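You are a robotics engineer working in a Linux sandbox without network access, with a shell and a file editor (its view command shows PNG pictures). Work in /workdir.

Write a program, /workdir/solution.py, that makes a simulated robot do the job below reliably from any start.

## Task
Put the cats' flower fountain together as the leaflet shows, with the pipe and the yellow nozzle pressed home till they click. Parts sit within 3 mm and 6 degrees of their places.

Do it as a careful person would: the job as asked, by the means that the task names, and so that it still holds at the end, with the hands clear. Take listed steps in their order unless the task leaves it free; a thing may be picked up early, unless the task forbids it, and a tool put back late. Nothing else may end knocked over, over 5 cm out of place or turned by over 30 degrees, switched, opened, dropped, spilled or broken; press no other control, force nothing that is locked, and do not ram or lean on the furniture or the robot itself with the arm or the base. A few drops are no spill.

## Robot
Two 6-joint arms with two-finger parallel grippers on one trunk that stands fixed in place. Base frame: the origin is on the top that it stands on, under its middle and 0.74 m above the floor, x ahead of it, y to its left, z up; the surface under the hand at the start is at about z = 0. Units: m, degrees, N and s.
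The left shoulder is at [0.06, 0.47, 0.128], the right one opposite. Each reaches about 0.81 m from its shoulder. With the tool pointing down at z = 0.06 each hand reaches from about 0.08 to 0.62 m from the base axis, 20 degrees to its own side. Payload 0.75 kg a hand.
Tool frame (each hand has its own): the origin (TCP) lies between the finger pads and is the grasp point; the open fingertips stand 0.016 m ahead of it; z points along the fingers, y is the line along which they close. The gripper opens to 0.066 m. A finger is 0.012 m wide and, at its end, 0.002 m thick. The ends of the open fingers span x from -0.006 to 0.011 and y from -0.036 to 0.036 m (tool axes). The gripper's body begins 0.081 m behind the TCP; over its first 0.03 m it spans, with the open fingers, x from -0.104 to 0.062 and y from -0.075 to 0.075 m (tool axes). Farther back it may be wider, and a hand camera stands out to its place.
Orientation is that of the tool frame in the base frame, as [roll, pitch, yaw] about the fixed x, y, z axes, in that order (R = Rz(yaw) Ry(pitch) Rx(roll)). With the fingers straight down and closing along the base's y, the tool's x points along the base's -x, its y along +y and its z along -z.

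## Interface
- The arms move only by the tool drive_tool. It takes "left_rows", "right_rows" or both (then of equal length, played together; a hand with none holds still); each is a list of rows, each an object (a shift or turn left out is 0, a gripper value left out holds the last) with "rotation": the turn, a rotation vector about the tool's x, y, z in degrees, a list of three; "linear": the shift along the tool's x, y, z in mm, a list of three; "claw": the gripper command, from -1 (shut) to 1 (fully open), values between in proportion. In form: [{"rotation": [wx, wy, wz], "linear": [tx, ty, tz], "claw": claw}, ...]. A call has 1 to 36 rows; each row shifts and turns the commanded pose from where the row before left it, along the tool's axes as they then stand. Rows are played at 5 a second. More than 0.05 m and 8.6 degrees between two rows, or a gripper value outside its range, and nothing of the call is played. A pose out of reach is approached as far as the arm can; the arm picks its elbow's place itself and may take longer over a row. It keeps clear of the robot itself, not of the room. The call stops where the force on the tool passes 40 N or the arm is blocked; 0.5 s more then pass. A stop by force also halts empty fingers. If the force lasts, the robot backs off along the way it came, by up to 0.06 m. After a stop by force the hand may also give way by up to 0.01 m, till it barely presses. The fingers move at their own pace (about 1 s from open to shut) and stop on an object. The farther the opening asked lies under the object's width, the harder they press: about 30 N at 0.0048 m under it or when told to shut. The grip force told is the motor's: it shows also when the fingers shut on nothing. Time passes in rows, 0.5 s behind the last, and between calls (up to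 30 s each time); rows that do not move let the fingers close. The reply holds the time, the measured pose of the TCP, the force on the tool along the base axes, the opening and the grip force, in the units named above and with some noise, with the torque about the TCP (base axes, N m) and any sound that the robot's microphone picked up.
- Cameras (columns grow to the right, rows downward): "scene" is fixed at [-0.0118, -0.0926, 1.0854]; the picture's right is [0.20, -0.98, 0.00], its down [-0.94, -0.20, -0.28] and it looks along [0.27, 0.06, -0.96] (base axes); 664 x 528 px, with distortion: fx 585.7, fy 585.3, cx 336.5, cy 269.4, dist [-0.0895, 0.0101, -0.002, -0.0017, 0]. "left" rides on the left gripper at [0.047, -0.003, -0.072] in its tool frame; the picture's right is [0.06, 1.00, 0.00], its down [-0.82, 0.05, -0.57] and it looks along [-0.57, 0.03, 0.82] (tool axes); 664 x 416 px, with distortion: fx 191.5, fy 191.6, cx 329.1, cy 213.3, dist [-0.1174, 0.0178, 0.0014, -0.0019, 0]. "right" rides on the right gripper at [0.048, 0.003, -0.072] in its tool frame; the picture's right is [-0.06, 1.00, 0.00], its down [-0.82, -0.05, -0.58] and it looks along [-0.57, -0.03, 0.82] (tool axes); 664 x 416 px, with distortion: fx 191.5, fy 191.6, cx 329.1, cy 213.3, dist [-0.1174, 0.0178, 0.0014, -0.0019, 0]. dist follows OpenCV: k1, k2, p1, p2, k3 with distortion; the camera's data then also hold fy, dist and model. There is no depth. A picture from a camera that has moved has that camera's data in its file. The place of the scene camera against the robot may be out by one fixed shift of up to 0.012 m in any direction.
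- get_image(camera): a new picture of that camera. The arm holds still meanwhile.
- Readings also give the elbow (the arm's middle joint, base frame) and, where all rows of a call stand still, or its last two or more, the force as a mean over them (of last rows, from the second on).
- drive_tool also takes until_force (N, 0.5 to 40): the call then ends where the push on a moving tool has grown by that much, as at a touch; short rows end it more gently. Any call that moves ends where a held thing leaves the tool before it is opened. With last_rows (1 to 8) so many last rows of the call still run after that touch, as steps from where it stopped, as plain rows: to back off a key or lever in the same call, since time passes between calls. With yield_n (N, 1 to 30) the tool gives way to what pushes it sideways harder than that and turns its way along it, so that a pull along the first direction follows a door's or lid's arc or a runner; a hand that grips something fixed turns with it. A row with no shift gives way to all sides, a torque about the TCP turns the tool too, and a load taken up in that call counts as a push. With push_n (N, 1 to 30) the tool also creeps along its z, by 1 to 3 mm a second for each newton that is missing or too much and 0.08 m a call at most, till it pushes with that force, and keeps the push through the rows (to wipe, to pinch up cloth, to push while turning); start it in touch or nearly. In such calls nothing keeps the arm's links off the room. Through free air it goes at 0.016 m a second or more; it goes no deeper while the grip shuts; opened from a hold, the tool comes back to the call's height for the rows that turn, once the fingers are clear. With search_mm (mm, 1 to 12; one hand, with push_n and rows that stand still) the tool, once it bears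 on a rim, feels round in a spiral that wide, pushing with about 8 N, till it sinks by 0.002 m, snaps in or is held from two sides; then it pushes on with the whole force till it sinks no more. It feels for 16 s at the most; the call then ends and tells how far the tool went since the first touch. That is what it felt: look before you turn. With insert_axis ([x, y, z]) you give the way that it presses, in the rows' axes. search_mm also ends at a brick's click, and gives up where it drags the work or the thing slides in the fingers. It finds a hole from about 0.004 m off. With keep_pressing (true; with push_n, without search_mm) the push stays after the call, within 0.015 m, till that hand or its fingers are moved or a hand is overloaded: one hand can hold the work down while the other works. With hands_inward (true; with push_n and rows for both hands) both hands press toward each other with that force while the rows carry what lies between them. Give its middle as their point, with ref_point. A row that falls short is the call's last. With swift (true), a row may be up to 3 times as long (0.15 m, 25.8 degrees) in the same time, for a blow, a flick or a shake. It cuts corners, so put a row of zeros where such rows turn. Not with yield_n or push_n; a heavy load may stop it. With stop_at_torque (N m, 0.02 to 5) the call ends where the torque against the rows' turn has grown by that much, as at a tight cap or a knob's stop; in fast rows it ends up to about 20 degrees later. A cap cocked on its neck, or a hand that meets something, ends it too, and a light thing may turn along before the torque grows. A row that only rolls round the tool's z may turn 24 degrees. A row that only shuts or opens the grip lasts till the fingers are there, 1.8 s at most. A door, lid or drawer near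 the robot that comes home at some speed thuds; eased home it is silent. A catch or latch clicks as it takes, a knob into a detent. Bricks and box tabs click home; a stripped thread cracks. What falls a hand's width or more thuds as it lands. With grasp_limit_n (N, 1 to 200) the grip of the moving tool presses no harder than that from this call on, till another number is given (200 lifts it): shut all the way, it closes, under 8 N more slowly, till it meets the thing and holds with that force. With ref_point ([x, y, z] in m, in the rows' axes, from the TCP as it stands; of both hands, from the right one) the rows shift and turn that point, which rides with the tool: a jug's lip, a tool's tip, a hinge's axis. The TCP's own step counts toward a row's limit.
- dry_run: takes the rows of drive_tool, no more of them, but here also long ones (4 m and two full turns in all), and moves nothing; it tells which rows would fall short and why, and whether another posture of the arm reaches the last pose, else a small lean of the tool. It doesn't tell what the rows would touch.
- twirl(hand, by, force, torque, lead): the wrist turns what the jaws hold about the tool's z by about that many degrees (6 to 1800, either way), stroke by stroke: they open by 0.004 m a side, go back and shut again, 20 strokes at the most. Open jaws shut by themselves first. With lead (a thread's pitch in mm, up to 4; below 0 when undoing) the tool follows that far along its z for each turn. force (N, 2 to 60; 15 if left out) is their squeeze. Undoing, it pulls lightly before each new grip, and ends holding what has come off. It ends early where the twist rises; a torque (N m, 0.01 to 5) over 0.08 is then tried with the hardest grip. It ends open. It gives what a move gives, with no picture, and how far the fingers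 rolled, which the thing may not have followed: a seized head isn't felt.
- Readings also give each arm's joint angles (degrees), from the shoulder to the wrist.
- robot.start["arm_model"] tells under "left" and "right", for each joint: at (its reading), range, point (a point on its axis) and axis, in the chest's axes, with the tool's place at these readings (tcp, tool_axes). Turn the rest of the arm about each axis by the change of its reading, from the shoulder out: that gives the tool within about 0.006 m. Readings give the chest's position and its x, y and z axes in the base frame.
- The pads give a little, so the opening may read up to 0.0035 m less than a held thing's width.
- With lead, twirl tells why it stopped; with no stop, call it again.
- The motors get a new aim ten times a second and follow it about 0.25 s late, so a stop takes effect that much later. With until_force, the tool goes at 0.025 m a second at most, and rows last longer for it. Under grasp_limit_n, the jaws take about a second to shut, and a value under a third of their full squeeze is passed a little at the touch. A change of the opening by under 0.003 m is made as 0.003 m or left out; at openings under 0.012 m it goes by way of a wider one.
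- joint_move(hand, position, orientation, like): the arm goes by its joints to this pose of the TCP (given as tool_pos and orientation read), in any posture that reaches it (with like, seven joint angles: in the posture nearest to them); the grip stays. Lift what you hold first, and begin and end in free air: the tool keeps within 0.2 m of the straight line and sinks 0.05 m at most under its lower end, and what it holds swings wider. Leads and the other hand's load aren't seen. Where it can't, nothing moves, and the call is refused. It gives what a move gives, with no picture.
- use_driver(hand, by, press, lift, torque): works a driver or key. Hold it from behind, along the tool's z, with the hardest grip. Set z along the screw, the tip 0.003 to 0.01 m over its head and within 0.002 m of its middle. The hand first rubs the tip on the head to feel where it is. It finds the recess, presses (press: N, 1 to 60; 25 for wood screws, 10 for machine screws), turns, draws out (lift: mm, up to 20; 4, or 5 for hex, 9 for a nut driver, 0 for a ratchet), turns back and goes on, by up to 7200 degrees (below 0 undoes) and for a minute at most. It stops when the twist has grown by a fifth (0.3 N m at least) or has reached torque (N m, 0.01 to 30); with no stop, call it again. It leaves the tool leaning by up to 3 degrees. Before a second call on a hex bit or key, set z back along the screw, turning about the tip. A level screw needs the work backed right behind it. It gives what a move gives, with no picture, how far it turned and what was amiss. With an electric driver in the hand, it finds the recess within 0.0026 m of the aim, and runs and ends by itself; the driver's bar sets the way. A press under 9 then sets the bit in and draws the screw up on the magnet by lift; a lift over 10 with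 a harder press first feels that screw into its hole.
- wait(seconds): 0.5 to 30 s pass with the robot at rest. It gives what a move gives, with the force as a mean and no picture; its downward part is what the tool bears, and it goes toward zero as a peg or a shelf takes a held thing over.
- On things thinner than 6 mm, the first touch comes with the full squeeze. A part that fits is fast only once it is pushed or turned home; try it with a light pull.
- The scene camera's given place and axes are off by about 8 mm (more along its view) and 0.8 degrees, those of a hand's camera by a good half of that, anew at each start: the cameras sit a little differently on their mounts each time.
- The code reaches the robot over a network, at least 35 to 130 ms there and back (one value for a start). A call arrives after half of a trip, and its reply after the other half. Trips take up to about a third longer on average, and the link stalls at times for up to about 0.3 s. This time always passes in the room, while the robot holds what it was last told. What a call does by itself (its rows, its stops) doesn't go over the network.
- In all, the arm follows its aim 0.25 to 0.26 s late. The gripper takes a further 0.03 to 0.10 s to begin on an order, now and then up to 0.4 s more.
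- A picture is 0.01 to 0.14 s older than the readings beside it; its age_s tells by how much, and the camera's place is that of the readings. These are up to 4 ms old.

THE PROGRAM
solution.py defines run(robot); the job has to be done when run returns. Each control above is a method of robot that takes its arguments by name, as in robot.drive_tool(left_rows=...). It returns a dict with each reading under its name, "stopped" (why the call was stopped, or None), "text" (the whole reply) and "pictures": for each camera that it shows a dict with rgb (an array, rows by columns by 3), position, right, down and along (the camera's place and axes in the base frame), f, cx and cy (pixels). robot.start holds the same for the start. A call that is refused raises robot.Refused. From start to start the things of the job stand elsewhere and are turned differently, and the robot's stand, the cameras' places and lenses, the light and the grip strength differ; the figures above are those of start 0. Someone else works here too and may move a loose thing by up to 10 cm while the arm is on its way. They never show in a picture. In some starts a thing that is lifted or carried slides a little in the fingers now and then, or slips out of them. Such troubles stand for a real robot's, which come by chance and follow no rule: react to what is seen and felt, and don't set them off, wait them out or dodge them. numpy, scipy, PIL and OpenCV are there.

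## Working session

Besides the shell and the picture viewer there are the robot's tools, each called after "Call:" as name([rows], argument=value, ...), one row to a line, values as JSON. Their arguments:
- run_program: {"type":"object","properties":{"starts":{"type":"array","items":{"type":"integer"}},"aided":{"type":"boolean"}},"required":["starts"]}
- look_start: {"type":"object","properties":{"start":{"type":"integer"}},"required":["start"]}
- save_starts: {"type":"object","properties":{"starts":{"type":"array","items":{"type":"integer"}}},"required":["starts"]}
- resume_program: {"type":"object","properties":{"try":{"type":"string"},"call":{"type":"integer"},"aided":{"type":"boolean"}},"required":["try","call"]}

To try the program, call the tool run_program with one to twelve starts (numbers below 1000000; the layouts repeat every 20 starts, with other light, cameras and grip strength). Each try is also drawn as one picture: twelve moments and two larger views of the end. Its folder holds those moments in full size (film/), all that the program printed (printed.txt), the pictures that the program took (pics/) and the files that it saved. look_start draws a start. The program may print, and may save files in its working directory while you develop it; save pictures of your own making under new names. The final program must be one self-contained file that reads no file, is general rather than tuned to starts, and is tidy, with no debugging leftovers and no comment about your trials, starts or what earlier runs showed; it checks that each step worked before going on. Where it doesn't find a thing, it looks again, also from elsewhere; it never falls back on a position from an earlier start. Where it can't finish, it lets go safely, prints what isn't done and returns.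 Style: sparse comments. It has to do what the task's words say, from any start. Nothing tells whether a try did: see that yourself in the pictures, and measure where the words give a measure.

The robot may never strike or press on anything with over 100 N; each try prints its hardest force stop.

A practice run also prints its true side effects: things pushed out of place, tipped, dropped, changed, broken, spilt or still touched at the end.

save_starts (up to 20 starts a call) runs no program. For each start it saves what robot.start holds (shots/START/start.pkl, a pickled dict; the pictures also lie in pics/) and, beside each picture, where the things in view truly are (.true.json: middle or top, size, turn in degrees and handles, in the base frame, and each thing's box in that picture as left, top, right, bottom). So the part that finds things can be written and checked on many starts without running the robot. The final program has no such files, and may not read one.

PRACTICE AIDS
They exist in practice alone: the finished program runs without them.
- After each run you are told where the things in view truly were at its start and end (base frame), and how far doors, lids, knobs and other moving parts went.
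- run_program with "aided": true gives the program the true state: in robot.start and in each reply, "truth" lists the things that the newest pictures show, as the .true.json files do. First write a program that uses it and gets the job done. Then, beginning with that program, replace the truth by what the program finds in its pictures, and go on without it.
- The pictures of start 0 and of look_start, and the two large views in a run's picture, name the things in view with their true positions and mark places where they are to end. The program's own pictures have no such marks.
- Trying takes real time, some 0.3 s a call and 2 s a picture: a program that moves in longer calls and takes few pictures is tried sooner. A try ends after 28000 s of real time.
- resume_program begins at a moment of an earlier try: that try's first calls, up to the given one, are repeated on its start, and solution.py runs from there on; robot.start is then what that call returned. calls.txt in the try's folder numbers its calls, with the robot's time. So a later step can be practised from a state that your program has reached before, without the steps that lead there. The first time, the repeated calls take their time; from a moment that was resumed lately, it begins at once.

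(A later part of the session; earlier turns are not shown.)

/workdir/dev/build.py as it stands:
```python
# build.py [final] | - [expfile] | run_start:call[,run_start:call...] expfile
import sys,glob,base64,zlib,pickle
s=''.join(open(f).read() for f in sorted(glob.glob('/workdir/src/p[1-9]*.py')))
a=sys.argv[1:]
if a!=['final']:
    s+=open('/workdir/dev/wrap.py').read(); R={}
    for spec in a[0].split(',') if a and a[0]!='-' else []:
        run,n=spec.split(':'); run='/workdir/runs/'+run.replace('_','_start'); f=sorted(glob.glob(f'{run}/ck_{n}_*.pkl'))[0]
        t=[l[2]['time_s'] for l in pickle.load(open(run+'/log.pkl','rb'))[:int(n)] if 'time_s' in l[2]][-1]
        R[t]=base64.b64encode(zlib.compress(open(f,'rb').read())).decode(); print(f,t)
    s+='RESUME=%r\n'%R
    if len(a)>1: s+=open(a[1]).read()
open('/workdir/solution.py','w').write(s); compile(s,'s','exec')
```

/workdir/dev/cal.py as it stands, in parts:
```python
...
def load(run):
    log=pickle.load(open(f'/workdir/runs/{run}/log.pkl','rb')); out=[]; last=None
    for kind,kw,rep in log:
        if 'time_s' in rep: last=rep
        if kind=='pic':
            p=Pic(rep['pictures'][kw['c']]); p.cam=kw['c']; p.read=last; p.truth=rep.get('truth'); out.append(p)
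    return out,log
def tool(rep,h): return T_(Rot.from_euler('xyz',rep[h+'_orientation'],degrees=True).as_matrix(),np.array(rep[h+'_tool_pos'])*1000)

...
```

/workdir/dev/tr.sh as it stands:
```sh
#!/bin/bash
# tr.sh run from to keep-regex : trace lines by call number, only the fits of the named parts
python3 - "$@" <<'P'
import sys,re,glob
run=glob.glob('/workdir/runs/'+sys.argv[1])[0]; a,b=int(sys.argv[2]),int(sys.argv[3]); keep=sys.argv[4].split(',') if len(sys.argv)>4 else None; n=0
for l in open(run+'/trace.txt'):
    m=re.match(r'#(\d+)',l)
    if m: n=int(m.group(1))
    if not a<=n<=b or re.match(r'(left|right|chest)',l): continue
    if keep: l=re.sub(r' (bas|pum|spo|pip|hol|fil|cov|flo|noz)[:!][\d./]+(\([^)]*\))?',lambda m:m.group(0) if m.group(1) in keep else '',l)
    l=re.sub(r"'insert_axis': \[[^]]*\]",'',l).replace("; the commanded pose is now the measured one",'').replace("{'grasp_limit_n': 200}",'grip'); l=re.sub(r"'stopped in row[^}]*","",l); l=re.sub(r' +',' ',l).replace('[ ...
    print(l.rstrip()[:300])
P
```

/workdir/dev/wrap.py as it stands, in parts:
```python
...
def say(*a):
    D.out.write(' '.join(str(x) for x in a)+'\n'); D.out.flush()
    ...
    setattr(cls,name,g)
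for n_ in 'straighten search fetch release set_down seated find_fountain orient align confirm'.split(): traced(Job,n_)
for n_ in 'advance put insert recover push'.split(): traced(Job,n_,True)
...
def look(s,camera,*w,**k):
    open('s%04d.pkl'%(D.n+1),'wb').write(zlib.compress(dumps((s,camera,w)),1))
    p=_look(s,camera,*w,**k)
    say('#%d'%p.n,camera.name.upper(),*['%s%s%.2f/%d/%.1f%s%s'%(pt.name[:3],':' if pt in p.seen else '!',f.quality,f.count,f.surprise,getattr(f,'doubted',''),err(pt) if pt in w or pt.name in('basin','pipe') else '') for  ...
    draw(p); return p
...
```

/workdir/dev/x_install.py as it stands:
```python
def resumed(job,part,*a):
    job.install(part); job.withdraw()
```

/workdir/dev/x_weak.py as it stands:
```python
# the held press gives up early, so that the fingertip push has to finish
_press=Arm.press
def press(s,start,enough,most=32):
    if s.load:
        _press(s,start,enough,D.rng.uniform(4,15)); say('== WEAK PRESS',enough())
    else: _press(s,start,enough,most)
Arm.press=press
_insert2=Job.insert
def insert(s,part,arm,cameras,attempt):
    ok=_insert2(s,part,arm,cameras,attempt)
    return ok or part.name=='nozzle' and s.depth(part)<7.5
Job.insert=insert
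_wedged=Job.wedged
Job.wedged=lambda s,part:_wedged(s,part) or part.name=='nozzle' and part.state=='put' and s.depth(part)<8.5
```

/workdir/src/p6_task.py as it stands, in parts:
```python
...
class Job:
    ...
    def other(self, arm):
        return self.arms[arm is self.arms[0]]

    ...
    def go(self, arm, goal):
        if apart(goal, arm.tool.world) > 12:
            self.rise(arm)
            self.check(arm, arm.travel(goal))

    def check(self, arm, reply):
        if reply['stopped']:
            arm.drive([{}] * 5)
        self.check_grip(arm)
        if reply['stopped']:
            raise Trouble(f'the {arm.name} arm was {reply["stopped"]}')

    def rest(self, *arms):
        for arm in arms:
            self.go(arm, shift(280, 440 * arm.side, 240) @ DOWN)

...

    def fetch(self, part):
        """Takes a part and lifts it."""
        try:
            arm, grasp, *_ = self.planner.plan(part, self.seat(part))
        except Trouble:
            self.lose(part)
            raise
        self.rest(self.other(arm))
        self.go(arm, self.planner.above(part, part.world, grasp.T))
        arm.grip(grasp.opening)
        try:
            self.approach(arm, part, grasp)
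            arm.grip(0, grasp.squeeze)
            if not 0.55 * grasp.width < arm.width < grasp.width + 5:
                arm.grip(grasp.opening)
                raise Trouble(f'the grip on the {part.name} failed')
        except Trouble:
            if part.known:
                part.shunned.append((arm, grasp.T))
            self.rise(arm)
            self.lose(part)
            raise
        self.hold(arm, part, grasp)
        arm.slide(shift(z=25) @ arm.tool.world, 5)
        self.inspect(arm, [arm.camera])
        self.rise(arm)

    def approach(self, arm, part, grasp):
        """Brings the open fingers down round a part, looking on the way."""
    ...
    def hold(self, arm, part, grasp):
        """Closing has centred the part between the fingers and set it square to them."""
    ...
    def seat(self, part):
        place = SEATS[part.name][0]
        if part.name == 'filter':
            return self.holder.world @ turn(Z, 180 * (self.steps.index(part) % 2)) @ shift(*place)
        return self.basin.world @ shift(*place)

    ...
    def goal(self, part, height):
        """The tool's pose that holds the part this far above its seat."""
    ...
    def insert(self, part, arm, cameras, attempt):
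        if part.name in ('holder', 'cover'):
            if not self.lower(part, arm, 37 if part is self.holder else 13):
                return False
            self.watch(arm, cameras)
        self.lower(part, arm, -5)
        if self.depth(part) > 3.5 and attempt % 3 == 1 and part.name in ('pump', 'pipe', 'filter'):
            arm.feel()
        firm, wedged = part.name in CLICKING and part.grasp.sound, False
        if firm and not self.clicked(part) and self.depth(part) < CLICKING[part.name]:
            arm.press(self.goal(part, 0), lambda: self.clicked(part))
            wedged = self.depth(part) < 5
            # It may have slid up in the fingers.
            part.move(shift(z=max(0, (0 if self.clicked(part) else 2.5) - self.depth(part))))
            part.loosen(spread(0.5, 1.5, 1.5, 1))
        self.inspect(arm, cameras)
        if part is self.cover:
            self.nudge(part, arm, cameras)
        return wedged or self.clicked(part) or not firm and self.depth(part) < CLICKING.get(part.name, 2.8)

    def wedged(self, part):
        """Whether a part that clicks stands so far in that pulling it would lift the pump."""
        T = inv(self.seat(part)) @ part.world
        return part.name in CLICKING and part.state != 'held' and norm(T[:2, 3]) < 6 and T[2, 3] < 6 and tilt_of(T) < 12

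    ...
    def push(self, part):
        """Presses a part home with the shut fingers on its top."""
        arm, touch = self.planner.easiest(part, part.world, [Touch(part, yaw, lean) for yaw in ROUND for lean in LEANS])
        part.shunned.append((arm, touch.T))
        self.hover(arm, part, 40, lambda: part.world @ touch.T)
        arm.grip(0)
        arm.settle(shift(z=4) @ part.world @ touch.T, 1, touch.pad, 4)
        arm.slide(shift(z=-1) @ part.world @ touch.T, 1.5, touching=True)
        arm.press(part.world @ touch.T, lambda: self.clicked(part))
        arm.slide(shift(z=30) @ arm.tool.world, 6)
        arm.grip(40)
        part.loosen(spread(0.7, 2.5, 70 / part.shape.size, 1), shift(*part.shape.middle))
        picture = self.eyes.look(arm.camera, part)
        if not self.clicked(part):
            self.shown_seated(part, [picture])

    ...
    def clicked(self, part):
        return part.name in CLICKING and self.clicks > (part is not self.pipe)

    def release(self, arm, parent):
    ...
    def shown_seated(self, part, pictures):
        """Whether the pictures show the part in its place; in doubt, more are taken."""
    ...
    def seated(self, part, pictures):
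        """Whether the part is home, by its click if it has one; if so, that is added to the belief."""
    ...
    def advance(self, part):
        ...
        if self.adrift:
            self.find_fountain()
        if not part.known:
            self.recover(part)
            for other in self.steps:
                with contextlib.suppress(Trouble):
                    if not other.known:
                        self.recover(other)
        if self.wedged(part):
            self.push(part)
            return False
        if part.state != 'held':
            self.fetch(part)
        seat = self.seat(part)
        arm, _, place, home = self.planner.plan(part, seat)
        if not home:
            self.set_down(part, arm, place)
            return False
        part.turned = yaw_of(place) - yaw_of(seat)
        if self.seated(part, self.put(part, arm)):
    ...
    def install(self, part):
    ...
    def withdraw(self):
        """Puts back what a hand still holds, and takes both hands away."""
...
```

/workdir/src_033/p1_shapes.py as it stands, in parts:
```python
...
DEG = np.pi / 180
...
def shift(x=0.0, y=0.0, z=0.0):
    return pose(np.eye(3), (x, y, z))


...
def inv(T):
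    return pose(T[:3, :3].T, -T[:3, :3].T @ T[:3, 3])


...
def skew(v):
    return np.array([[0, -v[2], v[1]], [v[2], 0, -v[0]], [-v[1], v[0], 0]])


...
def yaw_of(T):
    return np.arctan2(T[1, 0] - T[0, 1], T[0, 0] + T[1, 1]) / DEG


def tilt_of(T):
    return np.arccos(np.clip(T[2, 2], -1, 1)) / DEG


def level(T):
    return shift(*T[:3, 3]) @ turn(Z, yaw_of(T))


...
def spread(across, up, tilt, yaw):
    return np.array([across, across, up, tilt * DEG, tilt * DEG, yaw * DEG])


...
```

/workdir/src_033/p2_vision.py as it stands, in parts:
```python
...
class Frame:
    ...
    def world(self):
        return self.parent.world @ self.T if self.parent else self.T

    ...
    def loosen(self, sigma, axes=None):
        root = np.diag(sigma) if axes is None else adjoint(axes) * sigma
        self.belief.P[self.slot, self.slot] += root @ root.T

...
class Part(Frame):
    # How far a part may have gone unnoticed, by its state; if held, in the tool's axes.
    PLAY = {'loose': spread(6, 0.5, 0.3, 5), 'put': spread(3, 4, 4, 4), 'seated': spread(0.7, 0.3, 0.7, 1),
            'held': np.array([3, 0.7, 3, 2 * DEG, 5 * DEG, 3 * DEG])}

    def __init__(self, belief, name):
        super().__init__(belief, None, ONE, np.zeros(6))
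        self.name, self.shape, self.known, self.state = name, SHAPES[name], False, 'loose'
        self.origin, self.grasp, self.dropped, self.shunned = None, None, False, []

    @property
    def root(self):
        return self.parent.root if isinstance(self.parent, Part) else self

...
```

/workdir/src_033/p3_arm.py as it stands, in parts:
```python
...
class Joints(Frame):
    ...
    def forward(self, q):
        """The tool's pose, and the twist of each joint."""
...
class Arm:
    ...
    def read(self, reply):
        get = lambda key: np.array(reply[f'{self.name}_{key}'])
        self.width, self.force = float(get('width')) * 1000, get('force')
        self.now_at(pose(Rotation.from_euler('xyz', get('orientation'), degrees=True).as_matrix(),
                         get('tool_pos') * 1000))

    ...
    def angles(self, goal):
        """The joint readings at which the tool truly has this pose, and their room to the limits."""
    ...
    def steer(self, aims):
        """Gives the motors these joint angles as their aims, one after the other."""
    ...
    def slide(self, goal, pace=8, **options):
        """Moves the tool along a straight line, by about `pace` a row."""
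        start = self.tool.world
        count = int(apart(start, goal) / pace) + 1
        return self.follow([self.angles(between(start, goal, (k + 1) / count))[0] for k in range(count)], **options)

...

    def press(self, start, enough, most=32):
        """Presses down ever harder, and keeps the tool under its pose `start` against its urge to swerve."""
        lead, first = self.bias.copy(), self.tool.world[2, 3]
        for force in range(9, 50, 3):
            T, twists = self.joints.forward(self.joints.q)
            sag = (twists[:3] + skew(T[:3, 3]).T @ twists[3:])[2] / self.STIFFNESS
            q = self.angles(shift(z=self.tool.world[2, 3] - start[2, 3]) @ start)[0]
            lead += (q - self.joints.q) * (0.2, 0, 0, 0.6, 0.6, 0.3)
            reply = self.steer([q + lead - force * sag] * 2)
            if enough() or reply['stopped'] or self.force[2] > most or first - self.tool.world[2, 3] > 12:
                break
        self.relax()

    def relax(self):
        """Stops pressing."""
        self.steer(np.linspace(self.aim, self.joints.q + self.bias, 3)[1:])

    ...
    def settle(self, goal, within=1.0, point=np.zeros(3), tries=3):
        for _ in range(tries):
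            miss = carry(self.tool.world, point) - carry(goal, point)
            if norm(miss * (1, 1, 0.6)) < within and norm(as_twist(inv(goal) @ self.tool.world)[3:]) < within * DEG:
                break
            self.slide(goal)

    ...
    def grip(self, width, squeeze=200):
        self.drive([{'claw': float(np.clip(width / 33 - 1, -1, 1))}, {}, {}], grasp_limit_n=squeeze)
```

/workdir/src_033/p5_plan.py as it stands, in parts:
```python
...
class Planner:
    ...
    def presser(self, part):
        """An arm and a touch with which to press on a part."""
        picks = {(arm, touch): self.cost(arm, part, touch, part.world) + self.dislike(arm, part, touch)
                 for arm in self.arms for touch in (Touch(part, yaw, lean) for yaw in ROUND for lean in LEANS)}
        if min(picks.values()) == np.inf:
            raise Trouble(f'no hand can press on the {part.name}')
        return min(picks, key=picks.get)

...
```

```bash
cd /workdir && cp src_033/* src/ && python3 - <<'E'
p='src/p3_arm.py'; s=open(p).read()
old=s[s.index('    def press(self, start'):s.index('    def relax(self):')]
new='''    def press(self, enough, start=None, most=32):
        """Presses down ever harder, and keeps the tool from swerving off the pose `start`, else off where it first bears."""
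        lead, first = self.bias.copy(), self.tool.world[2, 3]
        for force in range(9, 50, 3):
            q = self.joints.q
            T, twists = self.joints.forward(q)
            sag = (twists[:3] + skew(T[:3, 3]).T @ twists[3:])[2] / self.STIFFNESS
            if start is not None:
                q = self.angles(shift(z=self.tool.world[2, 3] - start[2, 3]) @ start)[0]
            lead += (q - self.joints.q) * (0.2, 0, 0, 0.6, 0.6, 0.3)
            reply = self.steer([q + lead - force * sag] * 2)
            if enough() or reply['stopped'] or self.force[2] > most or first - self.tool.world[2, 3] > 14:
                break
            start = self.tool.world if start is None else start
        self.relax()

'''
s=s.replace(old,new); open(p,'w').write(s)
p='src/p6_task.py'; s=open(p).read()
s=s.replace("arm.press(self.goal(part, 0), lambda: self.clicked(part))","arm.press(lambda: self.clicked(part), self.goal(part, 0))")
s=s.replace('''        arm.settle(shift(z=4) @ part.world @ touch.T, 1, touch.pad, 4)
        arm.slide(shift(z=-1) @ part.world @ touch.T, 1.5, touching=True)
        arm.press(part.world @ touch.T, lambda: self.clicked(part))
''','''        arm.settle(shift(z=3) @ part.world @ touch.T, 1, touch.pad, 4)
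        arm.press(lambda: self.clicked(part))
''')
open(p,'w').write(s)
E
python3 dev/build.py 033_220:511,033_221:445,033_222:507,033_227:458 dev/x_install.py
```

```text
/workdir/runs/033_start220/ck_511_advance.pkl 838.4
/workdir/runs/033_start221/ck_445_advance.pkl 710.5
/workdir/runs/033_start222/ck_507_advance.pkl 798.2
/workdir/runs/033_start227/ck_458_advance.pkl 720.0
```

Call:
resume_program(try="033_start221", call=445, aided=true)

```text
start 221: the program ran to its end; ended at 747 s after 19 calls; force stops 0; side effects: none; picture: runs/035_start221/film.png
truly, at the start (base frame, m): fountain basin middle [0.28, -0.03, 0.043], turned -154.0 degrees; fountain pump middle [0.259, 0.357, 0.026], turned -90.0 degrees; intake sponge middle [0.259, 0.29, 0.02], turned -90.0 degrees; filter holder middle [0.391, -0.375, 0.019], turned -83.0 degrees; carbon filter middle [0.25, -0.325, 0.017], turned 7.0 degrees; carbon filter middle [0.268, -0.46, 0.017], turned 7.0 degrees; fountain cover middle [0.392, 0.292, 0.019], turned -90.0 degrees; fountain flower middle [0.263, 0.162, 0.014], turned -90.0 degrees; riser pipe middle [0.258, 0.23, 0.054], turned -90.0 degrees; yellow nozzle middle [0.363, 0.152, 0.014], turned -90.0 degrees; flower fountain tray middle [0.344, 0.264, 0.013], turned -90.0 degrees; flower fountain leaflet middle [0.614, 0.025, 0.133], turned -93.0 degrees; flower fountain tray middle [0.346, -0.381, 0.008], turned -83.0 degrees; green shorts middle [0.364, 0.562, 0.036], its own corners (two of the hem, then the upper outer ends) [[0.404, 0.61, 0.005], [0.294, 0.591, 0.005], [0.277, 0.613, 0.03], [0.407, 0.653, 0.009]], the middle of its top edge [0.279, 0.57, 0.049], 19% lying open; clothes basket middle [0.355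, 0.56, 0.043], turned -90.0 degrees
truly, at the end (base frame, m): fountain basin middle [0.28, -0.03, 0.043], turned -154.0 degrees; filter holder middle [0.28, -0.03, 0.068], turned 26.0 degrees; carbon filter middle [0.331, -0.005, 0.07], turned -154.0 degrees; carbon filter middle [0.229, -0.055, 0.07], turned 26.0 degrees; fountain cover middle [0.28, -0.03, 0.093], turned -154.0 degrees; fountain flower middle [0.28, -0.029, 0.116], turned -34.0 degrees; yellow nozzle middle [0.281, -0.03, 0.136], turned -107.0 degrees; flower fountain tray middle [0.346, -0.381, 0.008], turned -83.0 degrees; green shorts middle [0.364, 0.562, 0.036], its own corners (two of the hem, then the upper outer ends) [[0.404, 0.61, 0.005], [0.294, 0.591, 0.005], [0.277, 0.613, 0.03], [0.407, 0.653, 0.009]], the middle of its top edge [0.279, 0.57, 0.049], 19% lying open; clothes basket middle [0.355, 0.56, 0.043], turned -90.0 degrees; flower fountain tray middle [0.344, 0.264, 0.013], turned -90.0 degrees
calls 464 t 746.5 cpu 2
```

```bash
cd /workdir; cut -c1-220 runs/035_start221/trace.txt
```

```text
== advance nozzle call 445
== push nozzle call 445
#446 t716.7 l 19  [ 283.0  434.6  242.3] F [-0.9 -0.8 -4.5] w35.7  
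#447 t721.3 r 20  [288.4 -30.1 208.2] F [ -6.7 -11.7  -5.7] w40.9  
#448 RIGHT cov:0.99/207/1.7 flo:0.97/48/0.8 noz:0.96/46/1.7(-0.5 1.0 -0.7 y0.0 t1/0)
#449 t723.4 r 6  [281.7 -29.4 183.5] F [  7.2  13.2   4.3] w40.9  
#450 RIGHT cov:0.98/186/1.1 flo:0.94/48/0.7 noz:0.95/46/1.7(-0.5 0.9 -0.8 y0.0 t1/0)
#451 t725.0 r 4  [283.3 -32.0 171.1] F [  6.6  13.8   1.5] w40.9  
#452 RIGHT cov:0.98/178/1.4 flo:0.95/43/0.6 noz:0.97/46/2.0(-0.5 0.9 -0.7 y0.0 t2/0)
#453 t727.0 r 3 grip [283.2 -32.2 171.3] F [  5.5  10.4   1.3] w0.0  
#454 t728.4 r 4  [283.6 -31.7 163.1] F [  5.6  11.2   2.3] w0.0  
#455 t729.8 r 4  [283.3 -31.8 162.0] F [ 2.3  4.3  7.5] w0.0  
#456 t731.2 r 4  [283.6 -32.0 161.0] F [  4.8   6.4  11.7] w0.0  
#457 t732.6 r 4  [284.1 -33.7 160.7] F [ 0.8 -1.8  9.4] w0.0  
#458 t734.0 r 4  [285.1 -33.6 158.6] F [ 0.0 -2.3 11.1] w0.0  
#459 t735.4 r 4  [285.7 -32.0 157.4] F [  2.3   3.5  18.6] w0.0  HEARD snap
#460 t736.8 r 4  [285.7 -31.8 157.5] F [ 4.6  9.3  3.1] w0.0  
#461 t739.0 r 8  [285.2 -31.0 189.8] F [-1.4 -2.0 -5.8] w0.0  
#462 t740.6 r 3 grip [285.3 -30.8 190.3] F [ 1.2  0.1 -2.7] w40.1  
#463 RIGHT cov:0.96/190/0.9 flo:0.95/46/2.8 noz:0.93/34/2.8(-1.1 0.7 -1.2 y0.0 t5/11)
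== advance -> False
== advance nozzle call 463
== seated nozzle [] call 463
== seated -> True
== advance -> True
#464 t746.5 r 25  [ 273.4 -446.3  240.0] F [ 5.2  1.7  3.7] w40.1  
```

```bash
cd /workdir && python3 dev/noz.py '033_*' '032_*' '035*'; python3 - <<'E'
import pickle,numpy as np
L=pickle.load(open('/workdir/runs/035_start221/log.pkl','rb'))
for k,kw,r in L:
    if k!='get_image' and 'right_rows' in kw: print(r['right_tool_pos'],r['right_orientation'],r['right_force'],r['right_wrist_torque'],r['right_joint angles'])
    if k=='get_image': print([ (t['centre'],t['tilt']) for t in r['truth'] if t['name'] in ('yellow nozzle','fountain flower','riser pipe')])
print([t for t in L[2][2]['truth'] if t['name']=='yellow nozzle'])
E
```

```text
033_start220 r lean -10.1 roll  -1.1 F 13.6 q4    3 q5   80 q6  -23 pipe [0] 121212121212|11
033_start221 r lean  -8.3 roll   0.0 F 12.1 q4    7 q5   80 q6  -53 pipe [] 0000000|12
033_start222 r lean  -7.8 roll   3.3 F 16.1 q4    3 q5   80 q6    4 pipe [0] 2233333|9
033_start224 r lean  -2.5 roll  -0.2 F 18.4 q4    2 q5   82 q6  -79 pipe [0] 1111111|2
033_start226 l lean  -3.1 roll   2.2 F 16.3 q4   -3 q5   82 q6    7 pipe [0] 1122222|6
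033_start227 l lean  -2.3 roll   4.2 F 19.0 q4   -5 q5   90 q6   33 pipe [0] 1111111|9
033_start231 l lean -43.4 roll   2.5 F 15.7 q4    9 q5   40 q6  -17 pipe [0] 1111111|1111
033_start233 r lean  -2.4 roll   3.2 F 25.5 q4    3 q5   87 q6   -3 pipe [0] 1111111|3
033_start235 r lean  -1.9 roll  -2.2 F 22.5 q4    0 q5   84 q6  -60 pipe [0] 0000000|1
033_start237 r lean -20.0 roll   3.3 F 16.9 q4    3 q5   65 q6   -0 pipe [0] 1111111|6
033_start238 r lean  -4.0 roll  -0.8 F 17.5 q4   -4 q5   84 q6   55 pipe [0] 1111111|5
[0.2884, -0.0301, 0.2082] [-179.3, 5.6, -64.1] [-6.7, -11.7, -5.7] [0.1, 0.02, -0.11] [60.9, 25.8, 0.0, 57.5, 4.2, 92.9, -54.7]
[([0.28, -0.03, 0.116], 0), ([0.28, -0.03, 0.14], 0)]
[0.2817, -0.0294, 0.1835] [179.8, 5.7, -64.7] [7.2, 13.2, 4.3] [-0.15, -0.06, 0.04] [61.4, 25.2, 0.0, 63.2, 4.7, 88.4, -54.0]
[([0.28, -0.03, 0.116], 0), ([0.28, -0.03, 0.14], 0)]
[0.2833, -0.032, 0.1711] [180.0, 7.7, -64.8] [6.6, 13.8, 1.5] [-0.18, -0.01, -0.09] [60.5, 23.9, 0.0, 67.9, 6.3, 83.8, -55.2]
[([0.28, -0.03, 0.116], 0), ([0.28, -0.03, 0.14], 0)]
[0.2832, -0.0322, 0.1713] [179.9, 7.8, -64.8] [5.5, 10.4, 1.3] [0.04, -0.1, -0.12] [60.4, 23.8, 0.0, 67.9, 6.4, 83.9, -55.3]
[0.2836, -0.0317, 0.1631] [-179.7, 8.9, -66.6] [5.6, 11.2, 2.3] [-0.12, -0.06, 0.11] [60.2, 23.2, 0.0, 70.6, 7.0, 80.7, -54.1]
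[0.2833, -0.0318, 0.162] [-179.8, 8.9, -66.7] [2.3, 4.3, 7.5] [-0.1, -0.04, 0.02] [60.2, 23.2, 0.0, 70.8, 7.0, 80.5, -54.0]
[0.2836, -0.032, 0.161] [-179.7, 8.9, -66.7] [4.8, 6.4, 11.7] [-0.1, 0.05, -0.03] [60.1, 23.1, 0.0, 71.1, 7.0, 80.2, -54.0]
[0.2841, -0.0337, 0.1607] [180.0, 8.7, -66.8] [0.8, -1.8, 9.4] [0.07, 0.05, 0.03] [60.0, 23.1, 0.0, 71.1, 7.0, 80.6, -54.0]
[0.2851, -0.0336, 0.1586] [-180.0, 8.7, -67.0] [0.0, -2.3, 11.1] [0.03, -0.01, -0.1] [59.9, 23.3, 0.0, 71.3, 7.0, 80.3, -54.1]
[0.2857, -0.032, 0.1574] [-179.7, 9.0, -67.0] [2.3, 3.5, 18.6] [-0.14, 0.0, -0.05] [59.9, 23.4, 0.0, 71.4, 7.1, 79.6, -54.1]
[0.2857, -0.0318, 0.1575] [-179.7, 9.1, -67.0] [4.6, 9.3, 3.1] [-0.05, 0.14, 0.0] [59.9, 23.4, 0.0, 71.4, 7.1, 79.5, -54.1]
[0.2852, -0.031, 0.1898] [-179.7, 9.2, -66.9] [-1.4, -2.0, -5.8] [0.09, -0.05, 0.08] [59.9, 23.2, 0.0, 65.5, 7.2, 85.6, -53.4]
[0.2853, -0.0308, 0.1903] [-179.7, 9.2, -67.0] [1.2, 0.1, -2.7] [0.02, 0.03, 0.14] [59.9, 23.2, 0.0, 65.4, 7.2, 85.6, -53.3]
[([0.28, -0.029, 0.116], 0), ([0.281, -0.03, 0.136], 11)]
[0.2734, -0.4463, 0.24] [-179.0, -0.9, -178.5] [5.2, 1.7, 3.7] [-0.08, -0.03, 0.05] [7.2, -26.6, 0.0, 113.4, -0.9, 94.3, 5.6]
[{'name': 'yellow nozzle', 'centre': [0.28, -0.03, 0.14], 'size': [0.022, 0.022, 0.018], 'yaw': -107.0, 'tilt': 0, 'foot_top_z': [0.131, 0.149]}]
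```

```bash
cd /workdir && cat > dev/x_straddle.py <<'E'
OPEN=15
def push(self, part):
    arm, touch = self.planner.presser(part)
    up=lambda: level(part.world @ shift(*part.shape.middle)) @ shift(*-part.shape.middle)
    self.rest(self.other(arm))
    self.go(arm, shift(z=45) @ up() @ touch.T)
    self.eyes.look(arm.camera, part, self.basin)
    for height in (25, 12):
        self.check(arm, arm.slide(shift(z=height) @ up() @ touch.T))
        self.eyes.look(arm.camera, part)
    arm.grip(OPEN)
    arm.settle(shift(z=2) @ up() @ touch.T, 0.8, touch.pad, 4)
    say('tool tilt',180-tilt_of(arm.tool.world),(inv(up())@arm.tool.world@shift(*touch.pad))[:3,3])
    arm.press(lambda: self.clicked(part))
    say('tool tilt',180-tilt_of(arm.tool.world),(inv(up())@arm.tool.world@shift(*touch.pad))[:3,3])
    arm.slide(shift(z=30) @ arm.tool.world, 6)
    arm.grip(40)
    part.loosen(spread(0.5, 2.5, 5, 1))
    picture = self.eyes.look(arm.camera, part)
    if not self.clicked(part):
        self.shown_seated(part, [picture])
Job.push=push
def resumed(job,part,*a):
    job.install(part); job.withdraw()
E
python3 dev/build.py 033_220:511,033_221:445,033_222:507,033_227:458 dev/x_straddle.py
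```

```text
/workdir/runs/033_start220/ck_511_advance.pkl 838.4
/workdir/runs/033_start221/ck_445_advance.pkl 710.5
/workdir/runs/033_start222/ck_507_advance.pkl 798.2
/workdir/runs/033_start227/ck_458_advance.pkl 720.0
```

Call:
resume_program(try="033_start221", call=445, aided=true)

```text
start 221: the program ran to its end; ended at 746 s after 19 calls; force stops 0; side effects: none; picture: runs/036_start221/film.png
truly, at the start (base frame, m): fountain basin middle [0.28, -0.03, 0.043], turned -154.0 degrees; fountain pump middle [0.259, 0.357, 0.026], turned -90.0 degrees; intake sponge middle [0.259, 0.29, 0.02], turned -90.0 degrees; filter holder middle [0.391, -0.375, 0.019], turned -83.0 degrees; carbon filter middle [0.25, -0.325, 0.017], turned 7.0 degrees; carbon filter middle [0.268, -0.46, 0.017], turned 7.0 degrees; fountain cover middle [0.392, 0.292, 0.019], turned -90.0 degrees; fountain flower middle [0.263, 0.162, 0.014], turned -90.0 degrees; riser pipe middle [0.258, 0.23, 0.054], turned -90.0 degrees; yellow nozzle middle [0.363, 0.152, 0.014], turned -90.0 degrees; flower fountain tray middle [0.344, 0.264, 0.013], turned -90.0 degrees; flower fountain leaflet middle [0.614, 0.025, 0.133], turned -93.0 degrees; flower fountain tray middle [0.346, -0.381, 0.008], turned -83.0 degrees; green shorts middle [0.364, 0.562, 0.036], its own corners (two of the hem, then the upper outer ends) [[0.404, 0.61, 0.005], [0.294, 0.591, 0.005], [0.277, 0.613, 0.03], [0.407, 0.653, 0.009]], the middle of its top edge [0.279, 0.57, 0.049], 19% lying open; clothes basket middle [0.355, 0.56, 0.043], turned -90.0 degrees
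truly, at the end (base frame, m): fountain basin middle [0.28, -0.03, 0.043], turned -154.0 degrees; filter holder middle [0.28, -0.03, 0.068], turned 26.0 degrees; carbon filter middle [0.331, -0.005, 0.07], turned -154.0 degrees; carbon filter middle [0.229, -0.055, 0.07], turned 26.0 degrees; fountain cover middle [0.28, -0.03, 0.093], turned -154.0 degrees; fountain flower middle [0.28, -0.03, 0.116], turned -34.0 degrees; yellow nozzle middle [0.28, -0.031, 0.136], turned -108.0 degrees; flower fountain tray middle [0.346, -0.381, 0.008], turned -83.0 degrees; green shorts middle [0.364, 0.562, 0.036], its own corners (two of the hem, then the upper outer ends) [[0.404, 0.61, 0.005], [0.294, 0.591, 0.005], [0.277, 0.613, 0.03], [0.407, 0.653, 0.009]], the middle of its top edge [0.279, 0.57, 0.049], 19% lying open; clothes basket middle [0.355, 0.56, 0.043], turned -90.0 degrees; flower fountain tray middle [0.344, 0.264, 0.013], turned -90.0 degrees
calls 464 t 746.0 cpu 2
```

```bash
cd /workdir; cut -c1-220 runs/036_start221/trace.txt
```

```text
== advance nozzle call 445
#446 t716.7 l 19  [ 283.0  434.6  242.3] F [-0.9 -0.8 -4.5] w35.7  
#447 t721.3 r 20  [288.9 -30.6 208.2] F [ -6.8 -11.2  -5.5] w40.9  
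#448 RIGHT cov:0.99/198/1.6 flo:0.93/48/0.9 noz:0.96/46/1.8(-0.5 1.0 -0.8 y0.0 t0/0)
#449 t723.4 r 6  [282.0 -30.2 183.3] F [  6.5  11.3   3.6] w40.9  
#450 RIGHT cov:0.99/184/0.9 flo:0.96/46/0.5 noz:0.97/46/1.5(-0.5 0.9 -0.8 y0.0 t1/0)
#451 t725.0 r 4  [282.9 -31.7 171.4] F [  6.8  13.6   1.5] w40.9  
#452 RIGHT cov:0.98/179/1.5 flo:0.95/43/0.8 noz:0.98/46/1.5(-0.5 1.0 -0.7 y0.0 t2/0)
#453 t726.8 r 3 grip [282.6 -32.1 170.8] F [  7.0  12.6   2.5] w14.8  
#454 t728.3 r 4  [282.3 -31.0 162.8] F [ 5.0  6.6  3.2] w14.8  
tool tilt 10.145976366423639 [ 0.6 -0.2 19.8]
#455 t729.6 r 4  [282.1 -32.3 160.5] F [-2.0 -4.8  2.0] w15.0  
#456 t731.0 r 4  [282.7 -32.6 160.0] F [ 0.3 -0.6  7.0] w14.8  
#457 t732.4 r 4  [283.1 -32.5 159.5] F [  2.4   3.2  11.6] w14.8  
#458 t733.8 r 4  [283.3 -33.0 159.1] F [  2.1   1.7  14.7] w15.0  
#459 t735.2 r 4  [283.0 -32.8 155.7] F [  2.9   2.7  16.5] w15.0  HEARD snap
#460 t736.6 r 4  [283.5 -33.2 155.9] F [ 0.7  1.5  0.5] w15.2  
tool tilt 9.237648340310102 [-0.4  2.3 12.8]
#461 t738.8 r 8  [283.6 -32.6 186.0] F [ 0.5 -1.5 -4.7] w14.8  
#462 t740.2 r 3 grip [283.6 -32.5 186.7] F [-0.5 -0.3 -4.9] w39.9  
#463 RIGHT cov:0.97/189/1.2 flo:0.95/47/1.2 noz:0.91/34/2.0(-0.3 1.1 -0.4 y0.0 t8/9)
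== advance -> False
== advance nozzle call 463
== seated nozzle [] call 463
== seated -> True
== advance -> True
#464 t746.0 r 24  [ 273.9 -445.2  240.5] F [ 5.3  2.0  2.7] w39.9  
```

```bash
cd /workdir && cp src_033/* src/ && python3 - <<'E'
p='src/p6_task.py'; s=open(p).read()
s=s.replace('''    def fetch(self, part):
        """Takes a part and lifts it."""
        try:''','''    def take(self, part):
        """Shuts a hand on a part, and tells which."""
        try:''')
s=s.replace('''        self.hold(arm, part, grasp)
        arm.slide(shift(z=25)''','''        self.hold(arm, part, grasp)
        return arm

    def fetch(self, part):
        arm = self.take(part)
        arm.slide(shift(z=25)''')
s=s.replace('''    def push(self, part):
''','''    def press_again(self, part):
        """Takes a part anew where it stands, and presses it home."""
        part.pressed_again = True
        arm = self.take(part)
        part.turned, part.aside = yaw_of(part.world) - yaw_of(self.seat(part)), (0, 0)
        self.insert(part, arm, [arm.camera], 0)
        self.seated(part, self.release(arm, self.basin))

    def push(self, part):
''')
s=s.replace('''        if self.wedged(part):
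            self.push(part)
''','''        if self.wedged(part):
            # A grip keeps the part upright; fingertips on its top can push harder.
            (self.push if part.pressed_again else self.press_again)(part)
''')
open(p,'w').write(s)
p='src/p2_vision.py'; s=open(p).read()
s=s.replace('''        self.origin, self.grasp, self.dropped, self.shunned = None, None, False, []
''','''        self.origin, self.grasp, self.shunned = None, None, []
''').replace('''            'held': np.array([3, 0.7, 3, 2 * DEG, 5 * DEG, 3 * DEG])}
''','''            'held': np.array([3, 0.7, 3, 2 * DEG, 5 * DEG, 3 * DEG])}
    dropped = pressed_again = False
''')
open(p,'w').write(s)
E
sed -i "s/for n_ in 'straighten search/for n_ in 'press_again search/" dev/wrap.py
python3 dev/build.py 033_220:511,033_221:445,033_222:507,033_227:458,031_203:489 dev/x_install.py
```

```text
/workdir/runs/033_start220/ck_511_advance.pkl 838.4
/workdir/runs/033_start221/ck_445_advance.pkl 710.5
/workdir/runs/033_start222/ck_507_advance.pkl 798.2
/workdir/runs/033_start227/ck_458_advance.pkl 720.0
/workdir/runs/031_start203/ck_489_put.pkl 824.3
```

Call:
resume_program(try="033_start221", call=445, aided=true)

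```text
start 221: the program ran to its end; ended at 758 s after 28 calls; force stops 0; side effects: none; picture: runs/037_start221/film.png
truly, at the start (base frame, m): fountain basin middle [0.28, -0.03, 0.043], turned -154.0 degrees; fountain pump middle [0.259, 0.357, 0.026], turned -90.0 degrees; intake sponge middle [0.259, 0.29, 0.02], turned -90.0 degrees; filter holder middle [0.391, -0.375, 0.019], turned -83.0 degrees; carbon filter middle [0.25, -0.325, 0.017], turned 7.0 degrees; carbon filter middle [0.268, -0.46, 0.017], turned 7.0 degrees; fountain cover middle [0.392, 0.292, 0.019], turned -90.0 degrees; fountain flower middle [0.263, 0.162, 0.014], turned -90.0 degrees; riser pipe middle [0.258, 0.23, 0.054], turned -90.0 degrees; yellow nozzle middle [0.363, 0.152, 0.014], turned -90.0 degrees; flower fountain tray middle [0.344, 0.264, 0.013], turned -90.0 degrees; flower fountain leaflet middle [0.614, 0.025, 0.133], turned -93.0 degrees; flower fountain tray middle [0.346, -0.381, 0.008], turned -83.0 degrees; green shorts middle [0.364, 0.562, 0.036], its own corners (two of the hem, then the upper outer ends) [[0.404, 0.61, 0.005], [0.294, 0.591, 0.005], [0.277, 0.613, 0.03], [0.407, 0.653, 0.009]], the middle of its top edge [0.279, 0.57, 0.049], 19% lying open; clothes basket middle [0.355, 0.56, 0.043], turned -90.0 degrees
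truly, at the end (base frame, m): fountain basin middle [0.28, -0.03, 0.043], turned -154.0 degrees; filter holder middle [0.28, -0.031, 0.068], turned 26.0 degrees; carbon filter middle [0.33, -0.006, 0.07], turned -154.0 degrees; carbon filter middle [0.229, -0.055, 0.07], turned 26.0 degrees; fountain cover middle [0.28, -0.031, 0.093], turned -154.0 degrees; fountain flower middle [0.28, -0.031, 0.116], turned -34.0 degrees; yellow nozzle middle [0.28, -0.031, 0.135], turned -107.0 degrees; green shorts middle [0.364, 0.562, 0.036], its own corners (two of the hem, then the upper outer ends) [[0.404, 0.61, 0.005], [0.294, 0.591, 0.005], [0.277, 0.613, 0.03], [0.407, 0.653, 0.009]], the middle of its top edge [0.279, 0.57, 0.049], 19% lying open; flower fountain tray middle [0.346, -0.381, 0.008], turned -83.0 degrees; clothes basket middle [0.355, 0.56, 0.043], turned -90.0 degrees; flower fountain tray middle [0.344, 0.264, 0.013], turned -90.0 degrees
calls 473 t 757.6 cpu 4
```

Call:
resume_program(try="031_start203", call=489, aided=true)

```text
start 203: the program ran to its end; ended at 877 s after 35 calls; force stops 0; side effects: none; picture: runs/038_start203/film.png
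truly, at the start (base frame, m): fountain basin middle [0.314, -0.039, 0.043], turned -6.0 degrees; fountain pump middle [0.276, 0.359, 0.026], turned -91.0 degrees; intake sponge middle [0.275, 0.292, 0.02], turned -91.0 degrees; filter holder middle [0.393, -0.375, 0.019], turned -92.0 degrees; carbon filter middle [0.262, -0.302, 0.017], turned -2.0 degrees; carbon filter middle [0.258, -0.438, 0.017], turned -2.0 degrees; fountain cover middle [0.409, 0.293, 0.019], turned -91.0 degrees; fountain flower middle [0.279, 0.165, 0.014], turned -91.0 degrees; riser pipe middle [0.275, 0.232, 0.054], turned -91.0 degrees; yellow nozzle middle [0.379, 0.154, 0.014], turned -91.0 degrees; flower fountain tray middle [0.36, 0.266, 0.013], turned -91.0 degrees; flower fountain leaflet middle [0.626, -0.057, 0.133], turned -90.0 degrees; green shorts middle [0.365, 0.562, 0.036], its own corners (two of the hem, then the upper outer ends) [[0.404, 0.61, 0.005], [0.294, 0.59, 0.005], [0.277, 0.613, 0.03], [0.407, 0.653, 0.009]], the middle of its top edge [0.279, 0.57, 0.049], 19% lying open; clothes basket middle [0.355, 0.56, 0.043], turned -90.0 degrees; flower fountain tray middle [0.348, -0.373, 0.008], turned -92.0 degrees
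truly, at the end (base frame, m): fountain basin middle [0.315, -0.041, 0.043], turned -6.0 degrees; filter holder middle [0.316, -0.04, 0.068], turned -6.0 degrees; carbon filter middle [0.26, -0.035, 0.07], turned -6.0 degrees; fountain cover middle [0.315, -0.041, 0.093], turned 174.0 degrees; fountain flower middle [0.316, -0.041, 0.116], turned 114.0 degrees; yellow nozzle middle [0.315, -0.041, 0.135], turned -82.0 degrees; green shorts middle [0.365, 0.562, 0.036], its own corners (two of the hem, then the upper outer ends) [[0.404, 0.61, 0.005], [0.294, 0.59, 0.005], [0.277, 0.613, 0.03], [0.407, 0.653, 0.009]], the middle of its top edge [0.279, 0.57, 0.049], 19% lying open; flower fountain tray middle [0.348, -0.373, 0.008], turned -92.0 degrees; clothes basket middle [0.355, 0.56, 0.043], turned -90.0 degrees; flower fountain tray middle [0.36, 0.266, 0.013], turned -91.0 degrees
calls 524 t 876.9 cpu 4
```

```bash
cd /workdir; cut -c1-180 runs/037_start221/trace.txt; bash dev/tr.sh 038_start203 503 700 noz | cut -c1-150
```

```text
== advance nozzle call 445
== press_again nozzle call 445
== plan nozzle [279.2 -28.5 126.0]/-153 call 445
#446 t718.0 l 19  [ 282.9  434.1  242.6] F [ 0.7 -2.3 -2.3] w35.7  
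#447 t722.8 r 21  [289.9 -31.9 175.5] F [ -6.5 -12.8  -4.9] w40.9  
#448 t724.2 r 3 grip [291.4 -32.4 175.4] F [-4.7 -8.9 -3.1] w35.9  
#449 RIGHT cov:0.99/184/1.4 flo:0.94/40/0.7 noz:0.95/45/2.2(-0.5 0.9 -0.7 y0.0 t0/0)
#450 t725.7 r 3  [282.8 -31.3 170.4] F [  8.4  14.4   3.1] w35.9  
#451 RIGHT cov:0.99/191/1.8 flo:0.97/47/0.7 noz:0.98/46/1.5(-0.5 0.9 -0.7 y0.0 t1/0)
#452 t727.3 r 4  [284.7 -34.0 157.3] F [  7.2  14.2   2.0] w35.9  
#453 RIGHT cov:0.98/180/1.0 flo:0.96/33/0.7 noz:0.98/46/1.6(-0.5 0.9 -0.7 y0.0 t2/0)
#454 t729.1 r 5  [283.9 -32.8 148.5] F [  5.5  11.6   1.8] w35.9  
#455 RIGHT cov:0.96/158/1.8 flo:0.94/28/0.7 noz:0.97/46/0.9(-0.6 0.9 -0.7 y0.0 t2/0)
#456 RIGHT cov:0.96/158/1.1 flo:0.95/28/0.4 noz:0.98/46/0.8(-0.6 0.8 -0.7 y0.0 t3/0)
#457 t731.1 r 3 grip [284.0 -32.7 148.2] F [  5.6  11.8   2.5] w20.7  
== insert nozzle right [right] 0 call 457
#458 t733.3 r 8  [282.7 -31.3 148.8] F [ -5.4 -11.7  -0.7] w20.7  
#459 t735.5 r 8  [283.6 -31.6 148.3] F [-1.8 -3.2  4.9] w20.7  
#460 t737.9 r 9  [284.0 -31.0 148.2] F [  3.7   8.0  12.7] w20.7  
#461 t739.3 r 4  [281.9 -34.4 148.6] F [-3.9 -6.2  1.9] w20.7  
#462 t740.8 r 4  [282.0 -34.2 148.4] F [-3.6 -7.7  4.2] w20.7  
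#463 t742.2 r 4  [283.0 -32.8 147.8] F [-4.0 -7.7  8.1] w20.7  
#464 t743.5 r 4  [283.5 -31.4 147.7] F [  0.5   1.4  14.8] w20.7  
#465 t744.9 r 4  [283.2 -31.8 143.7] F [-0.1  0.7 14.5] w20.7  HEARD snap
#466 t746.3 r 4  [282.6 -32.9 143.9] F [-2.8 -6.3  0.6] w20.7  
#467 RIGHT cov:0.98/160/2.5 flo:0.92/25/1.4
== insert -> True
== release right basin call 467
#468 t747.9 r 4  [282.5 -33.0 144.2] F [-1.8 -4.0  0.5] w20.7  
#469 t749.3 r 3 grip [282.1 -33.4 146.3] F [-4.2 -8.2 -3.6] w35.7  
#470 t751.5 r 8  [282.1 -33.1 176.5] F [-4.9 -9.7 -4.8] w35.7  
#471 RIGHT cov:0.99/189/2.7 flo:0.94/51/1.7 noz:0.97/33/1.2(-0.9 2.2 -0.3 y0.0 t1/4)
#472 RIGHT cov:0.99/189/0.9 flo:0.93/50/1.2 noz:0.95/32/0.5(-0.9 2.4 -0.5 y0.0 t1/4)
== seated nozzle [pic,pic] call 472
== seated -> True
== advance -> False
== advance nozzle call 472
== seated nozzle [] call 472
== seated -> True
== advance -> True
#473 t757.6 r 25  [ 273.6 -445.2  241.3] F [-1.3  0.3 -4.0] w35.7  
#503 t843.8 l 8 [312.0 -48.2 155.4] F [-3.8 8.7 -1.5] w20.8
 miss [-0.2 1.1 -2.6]
#504 t846.0 l 8 [312.6 -48.9 156.8] F [-1.9 4.8 0.3] w20.8
 miss [0.5 0.3 -1.2]
== insert nozzle left [left,right] 0 call 504
#505 t847.6 l 5 [313.2 -50.1 154.6] F [6.6 -13.1 2.6] w20.8
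#506 t849.1 l 5 [312.8 -50.4 153.8] F [7.0 -12.7 4.0] w20.8
#507 t851.2 l 7 [313.4 -51.1 153.4] F [3.1 -8.0 8.5] w20.8
#508 t852.5 l 4 [310.9 -46.7 152.3] F [-2.7 7.3 2.0] w20.8
#509 t853.9 l 4 [311.1 -47.2 152.0] F [-2.9 6.1 6.9] w20.8
#510 t855.3 l 4 [311.6 -49.0 151.2] F [-3.5 6.5 8.8] w20.8
#511 t856.7 l 4 [312.0 -50.1 150.6] F [3.1 -3.8 17.2] w20.8
#512 t858.1 l 4 [311.7 -49.4 150.4] F [-1.5 4.5 15.9] w20.8
#513 t859.5 l 4 [311.6 -49.3 150.0] F [-3.8 9.4 16.3] w20.8
#514 t860.9 l 4 [312.2 -50.2 146.0] F [1.2 -2.0 23.2] w20.8 HEARD snap
#515 t862.3 l 4 [312.0 -50.1 146.4] F [-1.1 4.4 -3.0] w20.8
#516 LEFT noz:0.92/23/0.5(11.4 0.5 0.7 y0.0 t1/1)
#517 RIGHT noz:0.91/17/0.6(11.2 0.7 0.9 y0.0 t1/1)
== insert -> True
== release left basin call 517
#518 t864.1 l 4 [312.0 -49.9 146.5] F [-2.0 4.0 -3.3] w20.8
#519 t865.5 l 3 grip [312.3 -49.4 146.6] F [-3.1 5.7 -3.2] w35.9
#520 t867.5 l 7 [312.0 -50.2 176.4] F [0.0 0.3 -4.9] w35.9
#521 LEFT noz:0.94/30/1.1(11.9 0.4 -0.0 y0.0 t1/0)
#522 LEFT noz:0.94/30/0.6(12.0 0.3 -0.1 y0.0 t2/0)
== seated nozzle [pic,pic] call 522
== seated -> True
== advance -> True
#523 t872.6 l 20 [268.9 441.9 238.3] F [5.2 -2.0 3.8] w35.9
#524 t876.9 r 18 [266.0 -434.4 237.2] F [-3.8 0.6 -4.7] w41.0
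```

```bash
cd /workdir && python3 - <<'E'
p='src/p6_task.py'; s=open(p).read()
s=s.replace("        self.seated(part, self.release(arm, self.basin))\n","        self.release(arm, self.basin)\n")
open(p,'w').write(s)
E
diff src_033/p6_task.py src/p6_task.py; cat dev/x_weak.py dev/x_install.py > dev/x_weakres.py; python3 dev/build.py 033_221:149,033_221:445 dev/x_weakres.py
```

```text
168,169c168,169
<     def fetch(self, part):
<         """Takes a part and lifts it."""
---
>     def take(self, part):
>         """Shuts a hand on a part, and tells which."""
190a191,194
>         return arm
> 
>     def fetch(self, part):
>         arm = self.take(part)
377a382,389
>     def press_again(self, part):
>         """Takes a part anew where it stands, and presses it home."""
>         part.pressed_again = True
>         arm = self.take(part)
>         part.turned, part.aside = yaw_of(part.world) - yaw_of(self.seat(part)), (0, 0)
>         self.insert(part, arm, [arm.camera], 0)
>         self.release(arm, self.basin)
> 
484c496,497
<             self.push(part)
---
>             # A grip keeps the part upright; fingertips on its top can push harder.
>             (self.push if part.pressed_again else self.press_again)(part)
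/workdir/runs/033_start221/ck_149_advance.pkl 246.9
/workdir/runs/033_start221/ck_445_advance.pkl 710.5
```

Call:
resume_program(try="033_start221", call=149, aided=true)

```text
start 221: the program ran to its end; ended at 328 s after 50 calls; force stops 0; side effects: none; picture: runs/039_start221/film.png
truly, at the start (base frame, m): fountain basin middle [0.28, -0.03, 0.043], turned -154.0 degrees; fountain pump middle [0.259, 0.357, 0.026], turned -90.0 degrees; intake sponge middle [0.259, 0.29, 0.02], turned -90.0 degrees; filter holder middle [0.391, -0.375, 0.019], turned -83.0 degrees; carbon filter middle [0.25, -0.325, 0.017], turned 7.0 degrees; carbon filter middle [0.268, -0.46, 0.017], turned 7.0 degrees; fountain cover middle [0.392, 0.292, 0.019], turned -90.0 degrees; fountain flower middle [0.263, 0.162, 0.014], turned -90.0 degrees; riser pipe middle [0.258, 0.23, 0.054], turned -90.0 degrees; yellow nozzle middle [0.363, 0.152, 0.014], turned -90.0 degrees; flower fountain tray middle [0.344, 0.264, 0.013], turned -90.0 degrees; flower fountain leaflet middle [0.614, 0.025, 0.133], turned -93.0 degrees; flower fountain tray middle [0.346, -0.381, 0.008], turned -83.0 degrees; green shorts middle [0.364, 0.562, 0.036], its own corners (two of the hem, then the upper outer ends) [[0.404, 0.61, 0.005], [0.294, 0.591, 0.005], [0.277, 0.613, 0.03], [0.407, 0.653, 0.009]], the middle of its top edge [0.279, 0.57, 0.049], 19% lying open; clothes basket middle [0.355, 0.56, 0.043], turned -90.0 degrees
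truly, at the end (base frame, m): fountain basin middle [0.28, -0.03, 0.043], turned -154.0 degrees; fountain pump middle [0.272, -0.034, 0.027], turned -154.0 degrees; intake sponge middle [0.238, -0.051, 0.021], turned -154.0 degrees; filter holder middle [0.391, -0.375, 0.019], turned -83.0 degrees; carbon filter middle [0.25, -0.325, 0.017], turned 7.0 degrees; carbon filter middle [0.268, -0.46, 0.017], turned 7.0 degrees; fountain cover middle [0.392, 0.291, 0.019], turned -90.0 degrees; fountain flower middle [0.263, 0.162, 0.014], turned -90.0 degrees; riser pipe middle [0.28, -0.031, 0.085], turned -116.0 degrees; yellow nozzle middle [0.363, 0.152, 0.014], turned -90.0 degrees; flower fountain tray middle [0.346, -0.381, 0.008], turned -83.0 degrees; green shorts middle [0.364, 0.562, 0.036], its own corners (two of the hem, then the upper outer ends) [[0.404, 0.61, 0.005], [0.294, 0.591, 0.005], [0.277, 0.613, 0.03], [0.407, 0.653, 0.009]], the middle of its top edge [0.279, 0.57, 0.049], 19% lying open; clothes basket middle [0.355, 0.56, 0.043], turned -90.0 degrees; flower fountain tray middle [0.344, 0.264, 0.013], turned -90.0 degrees
calls 199 t 328.0 cpu 14
```

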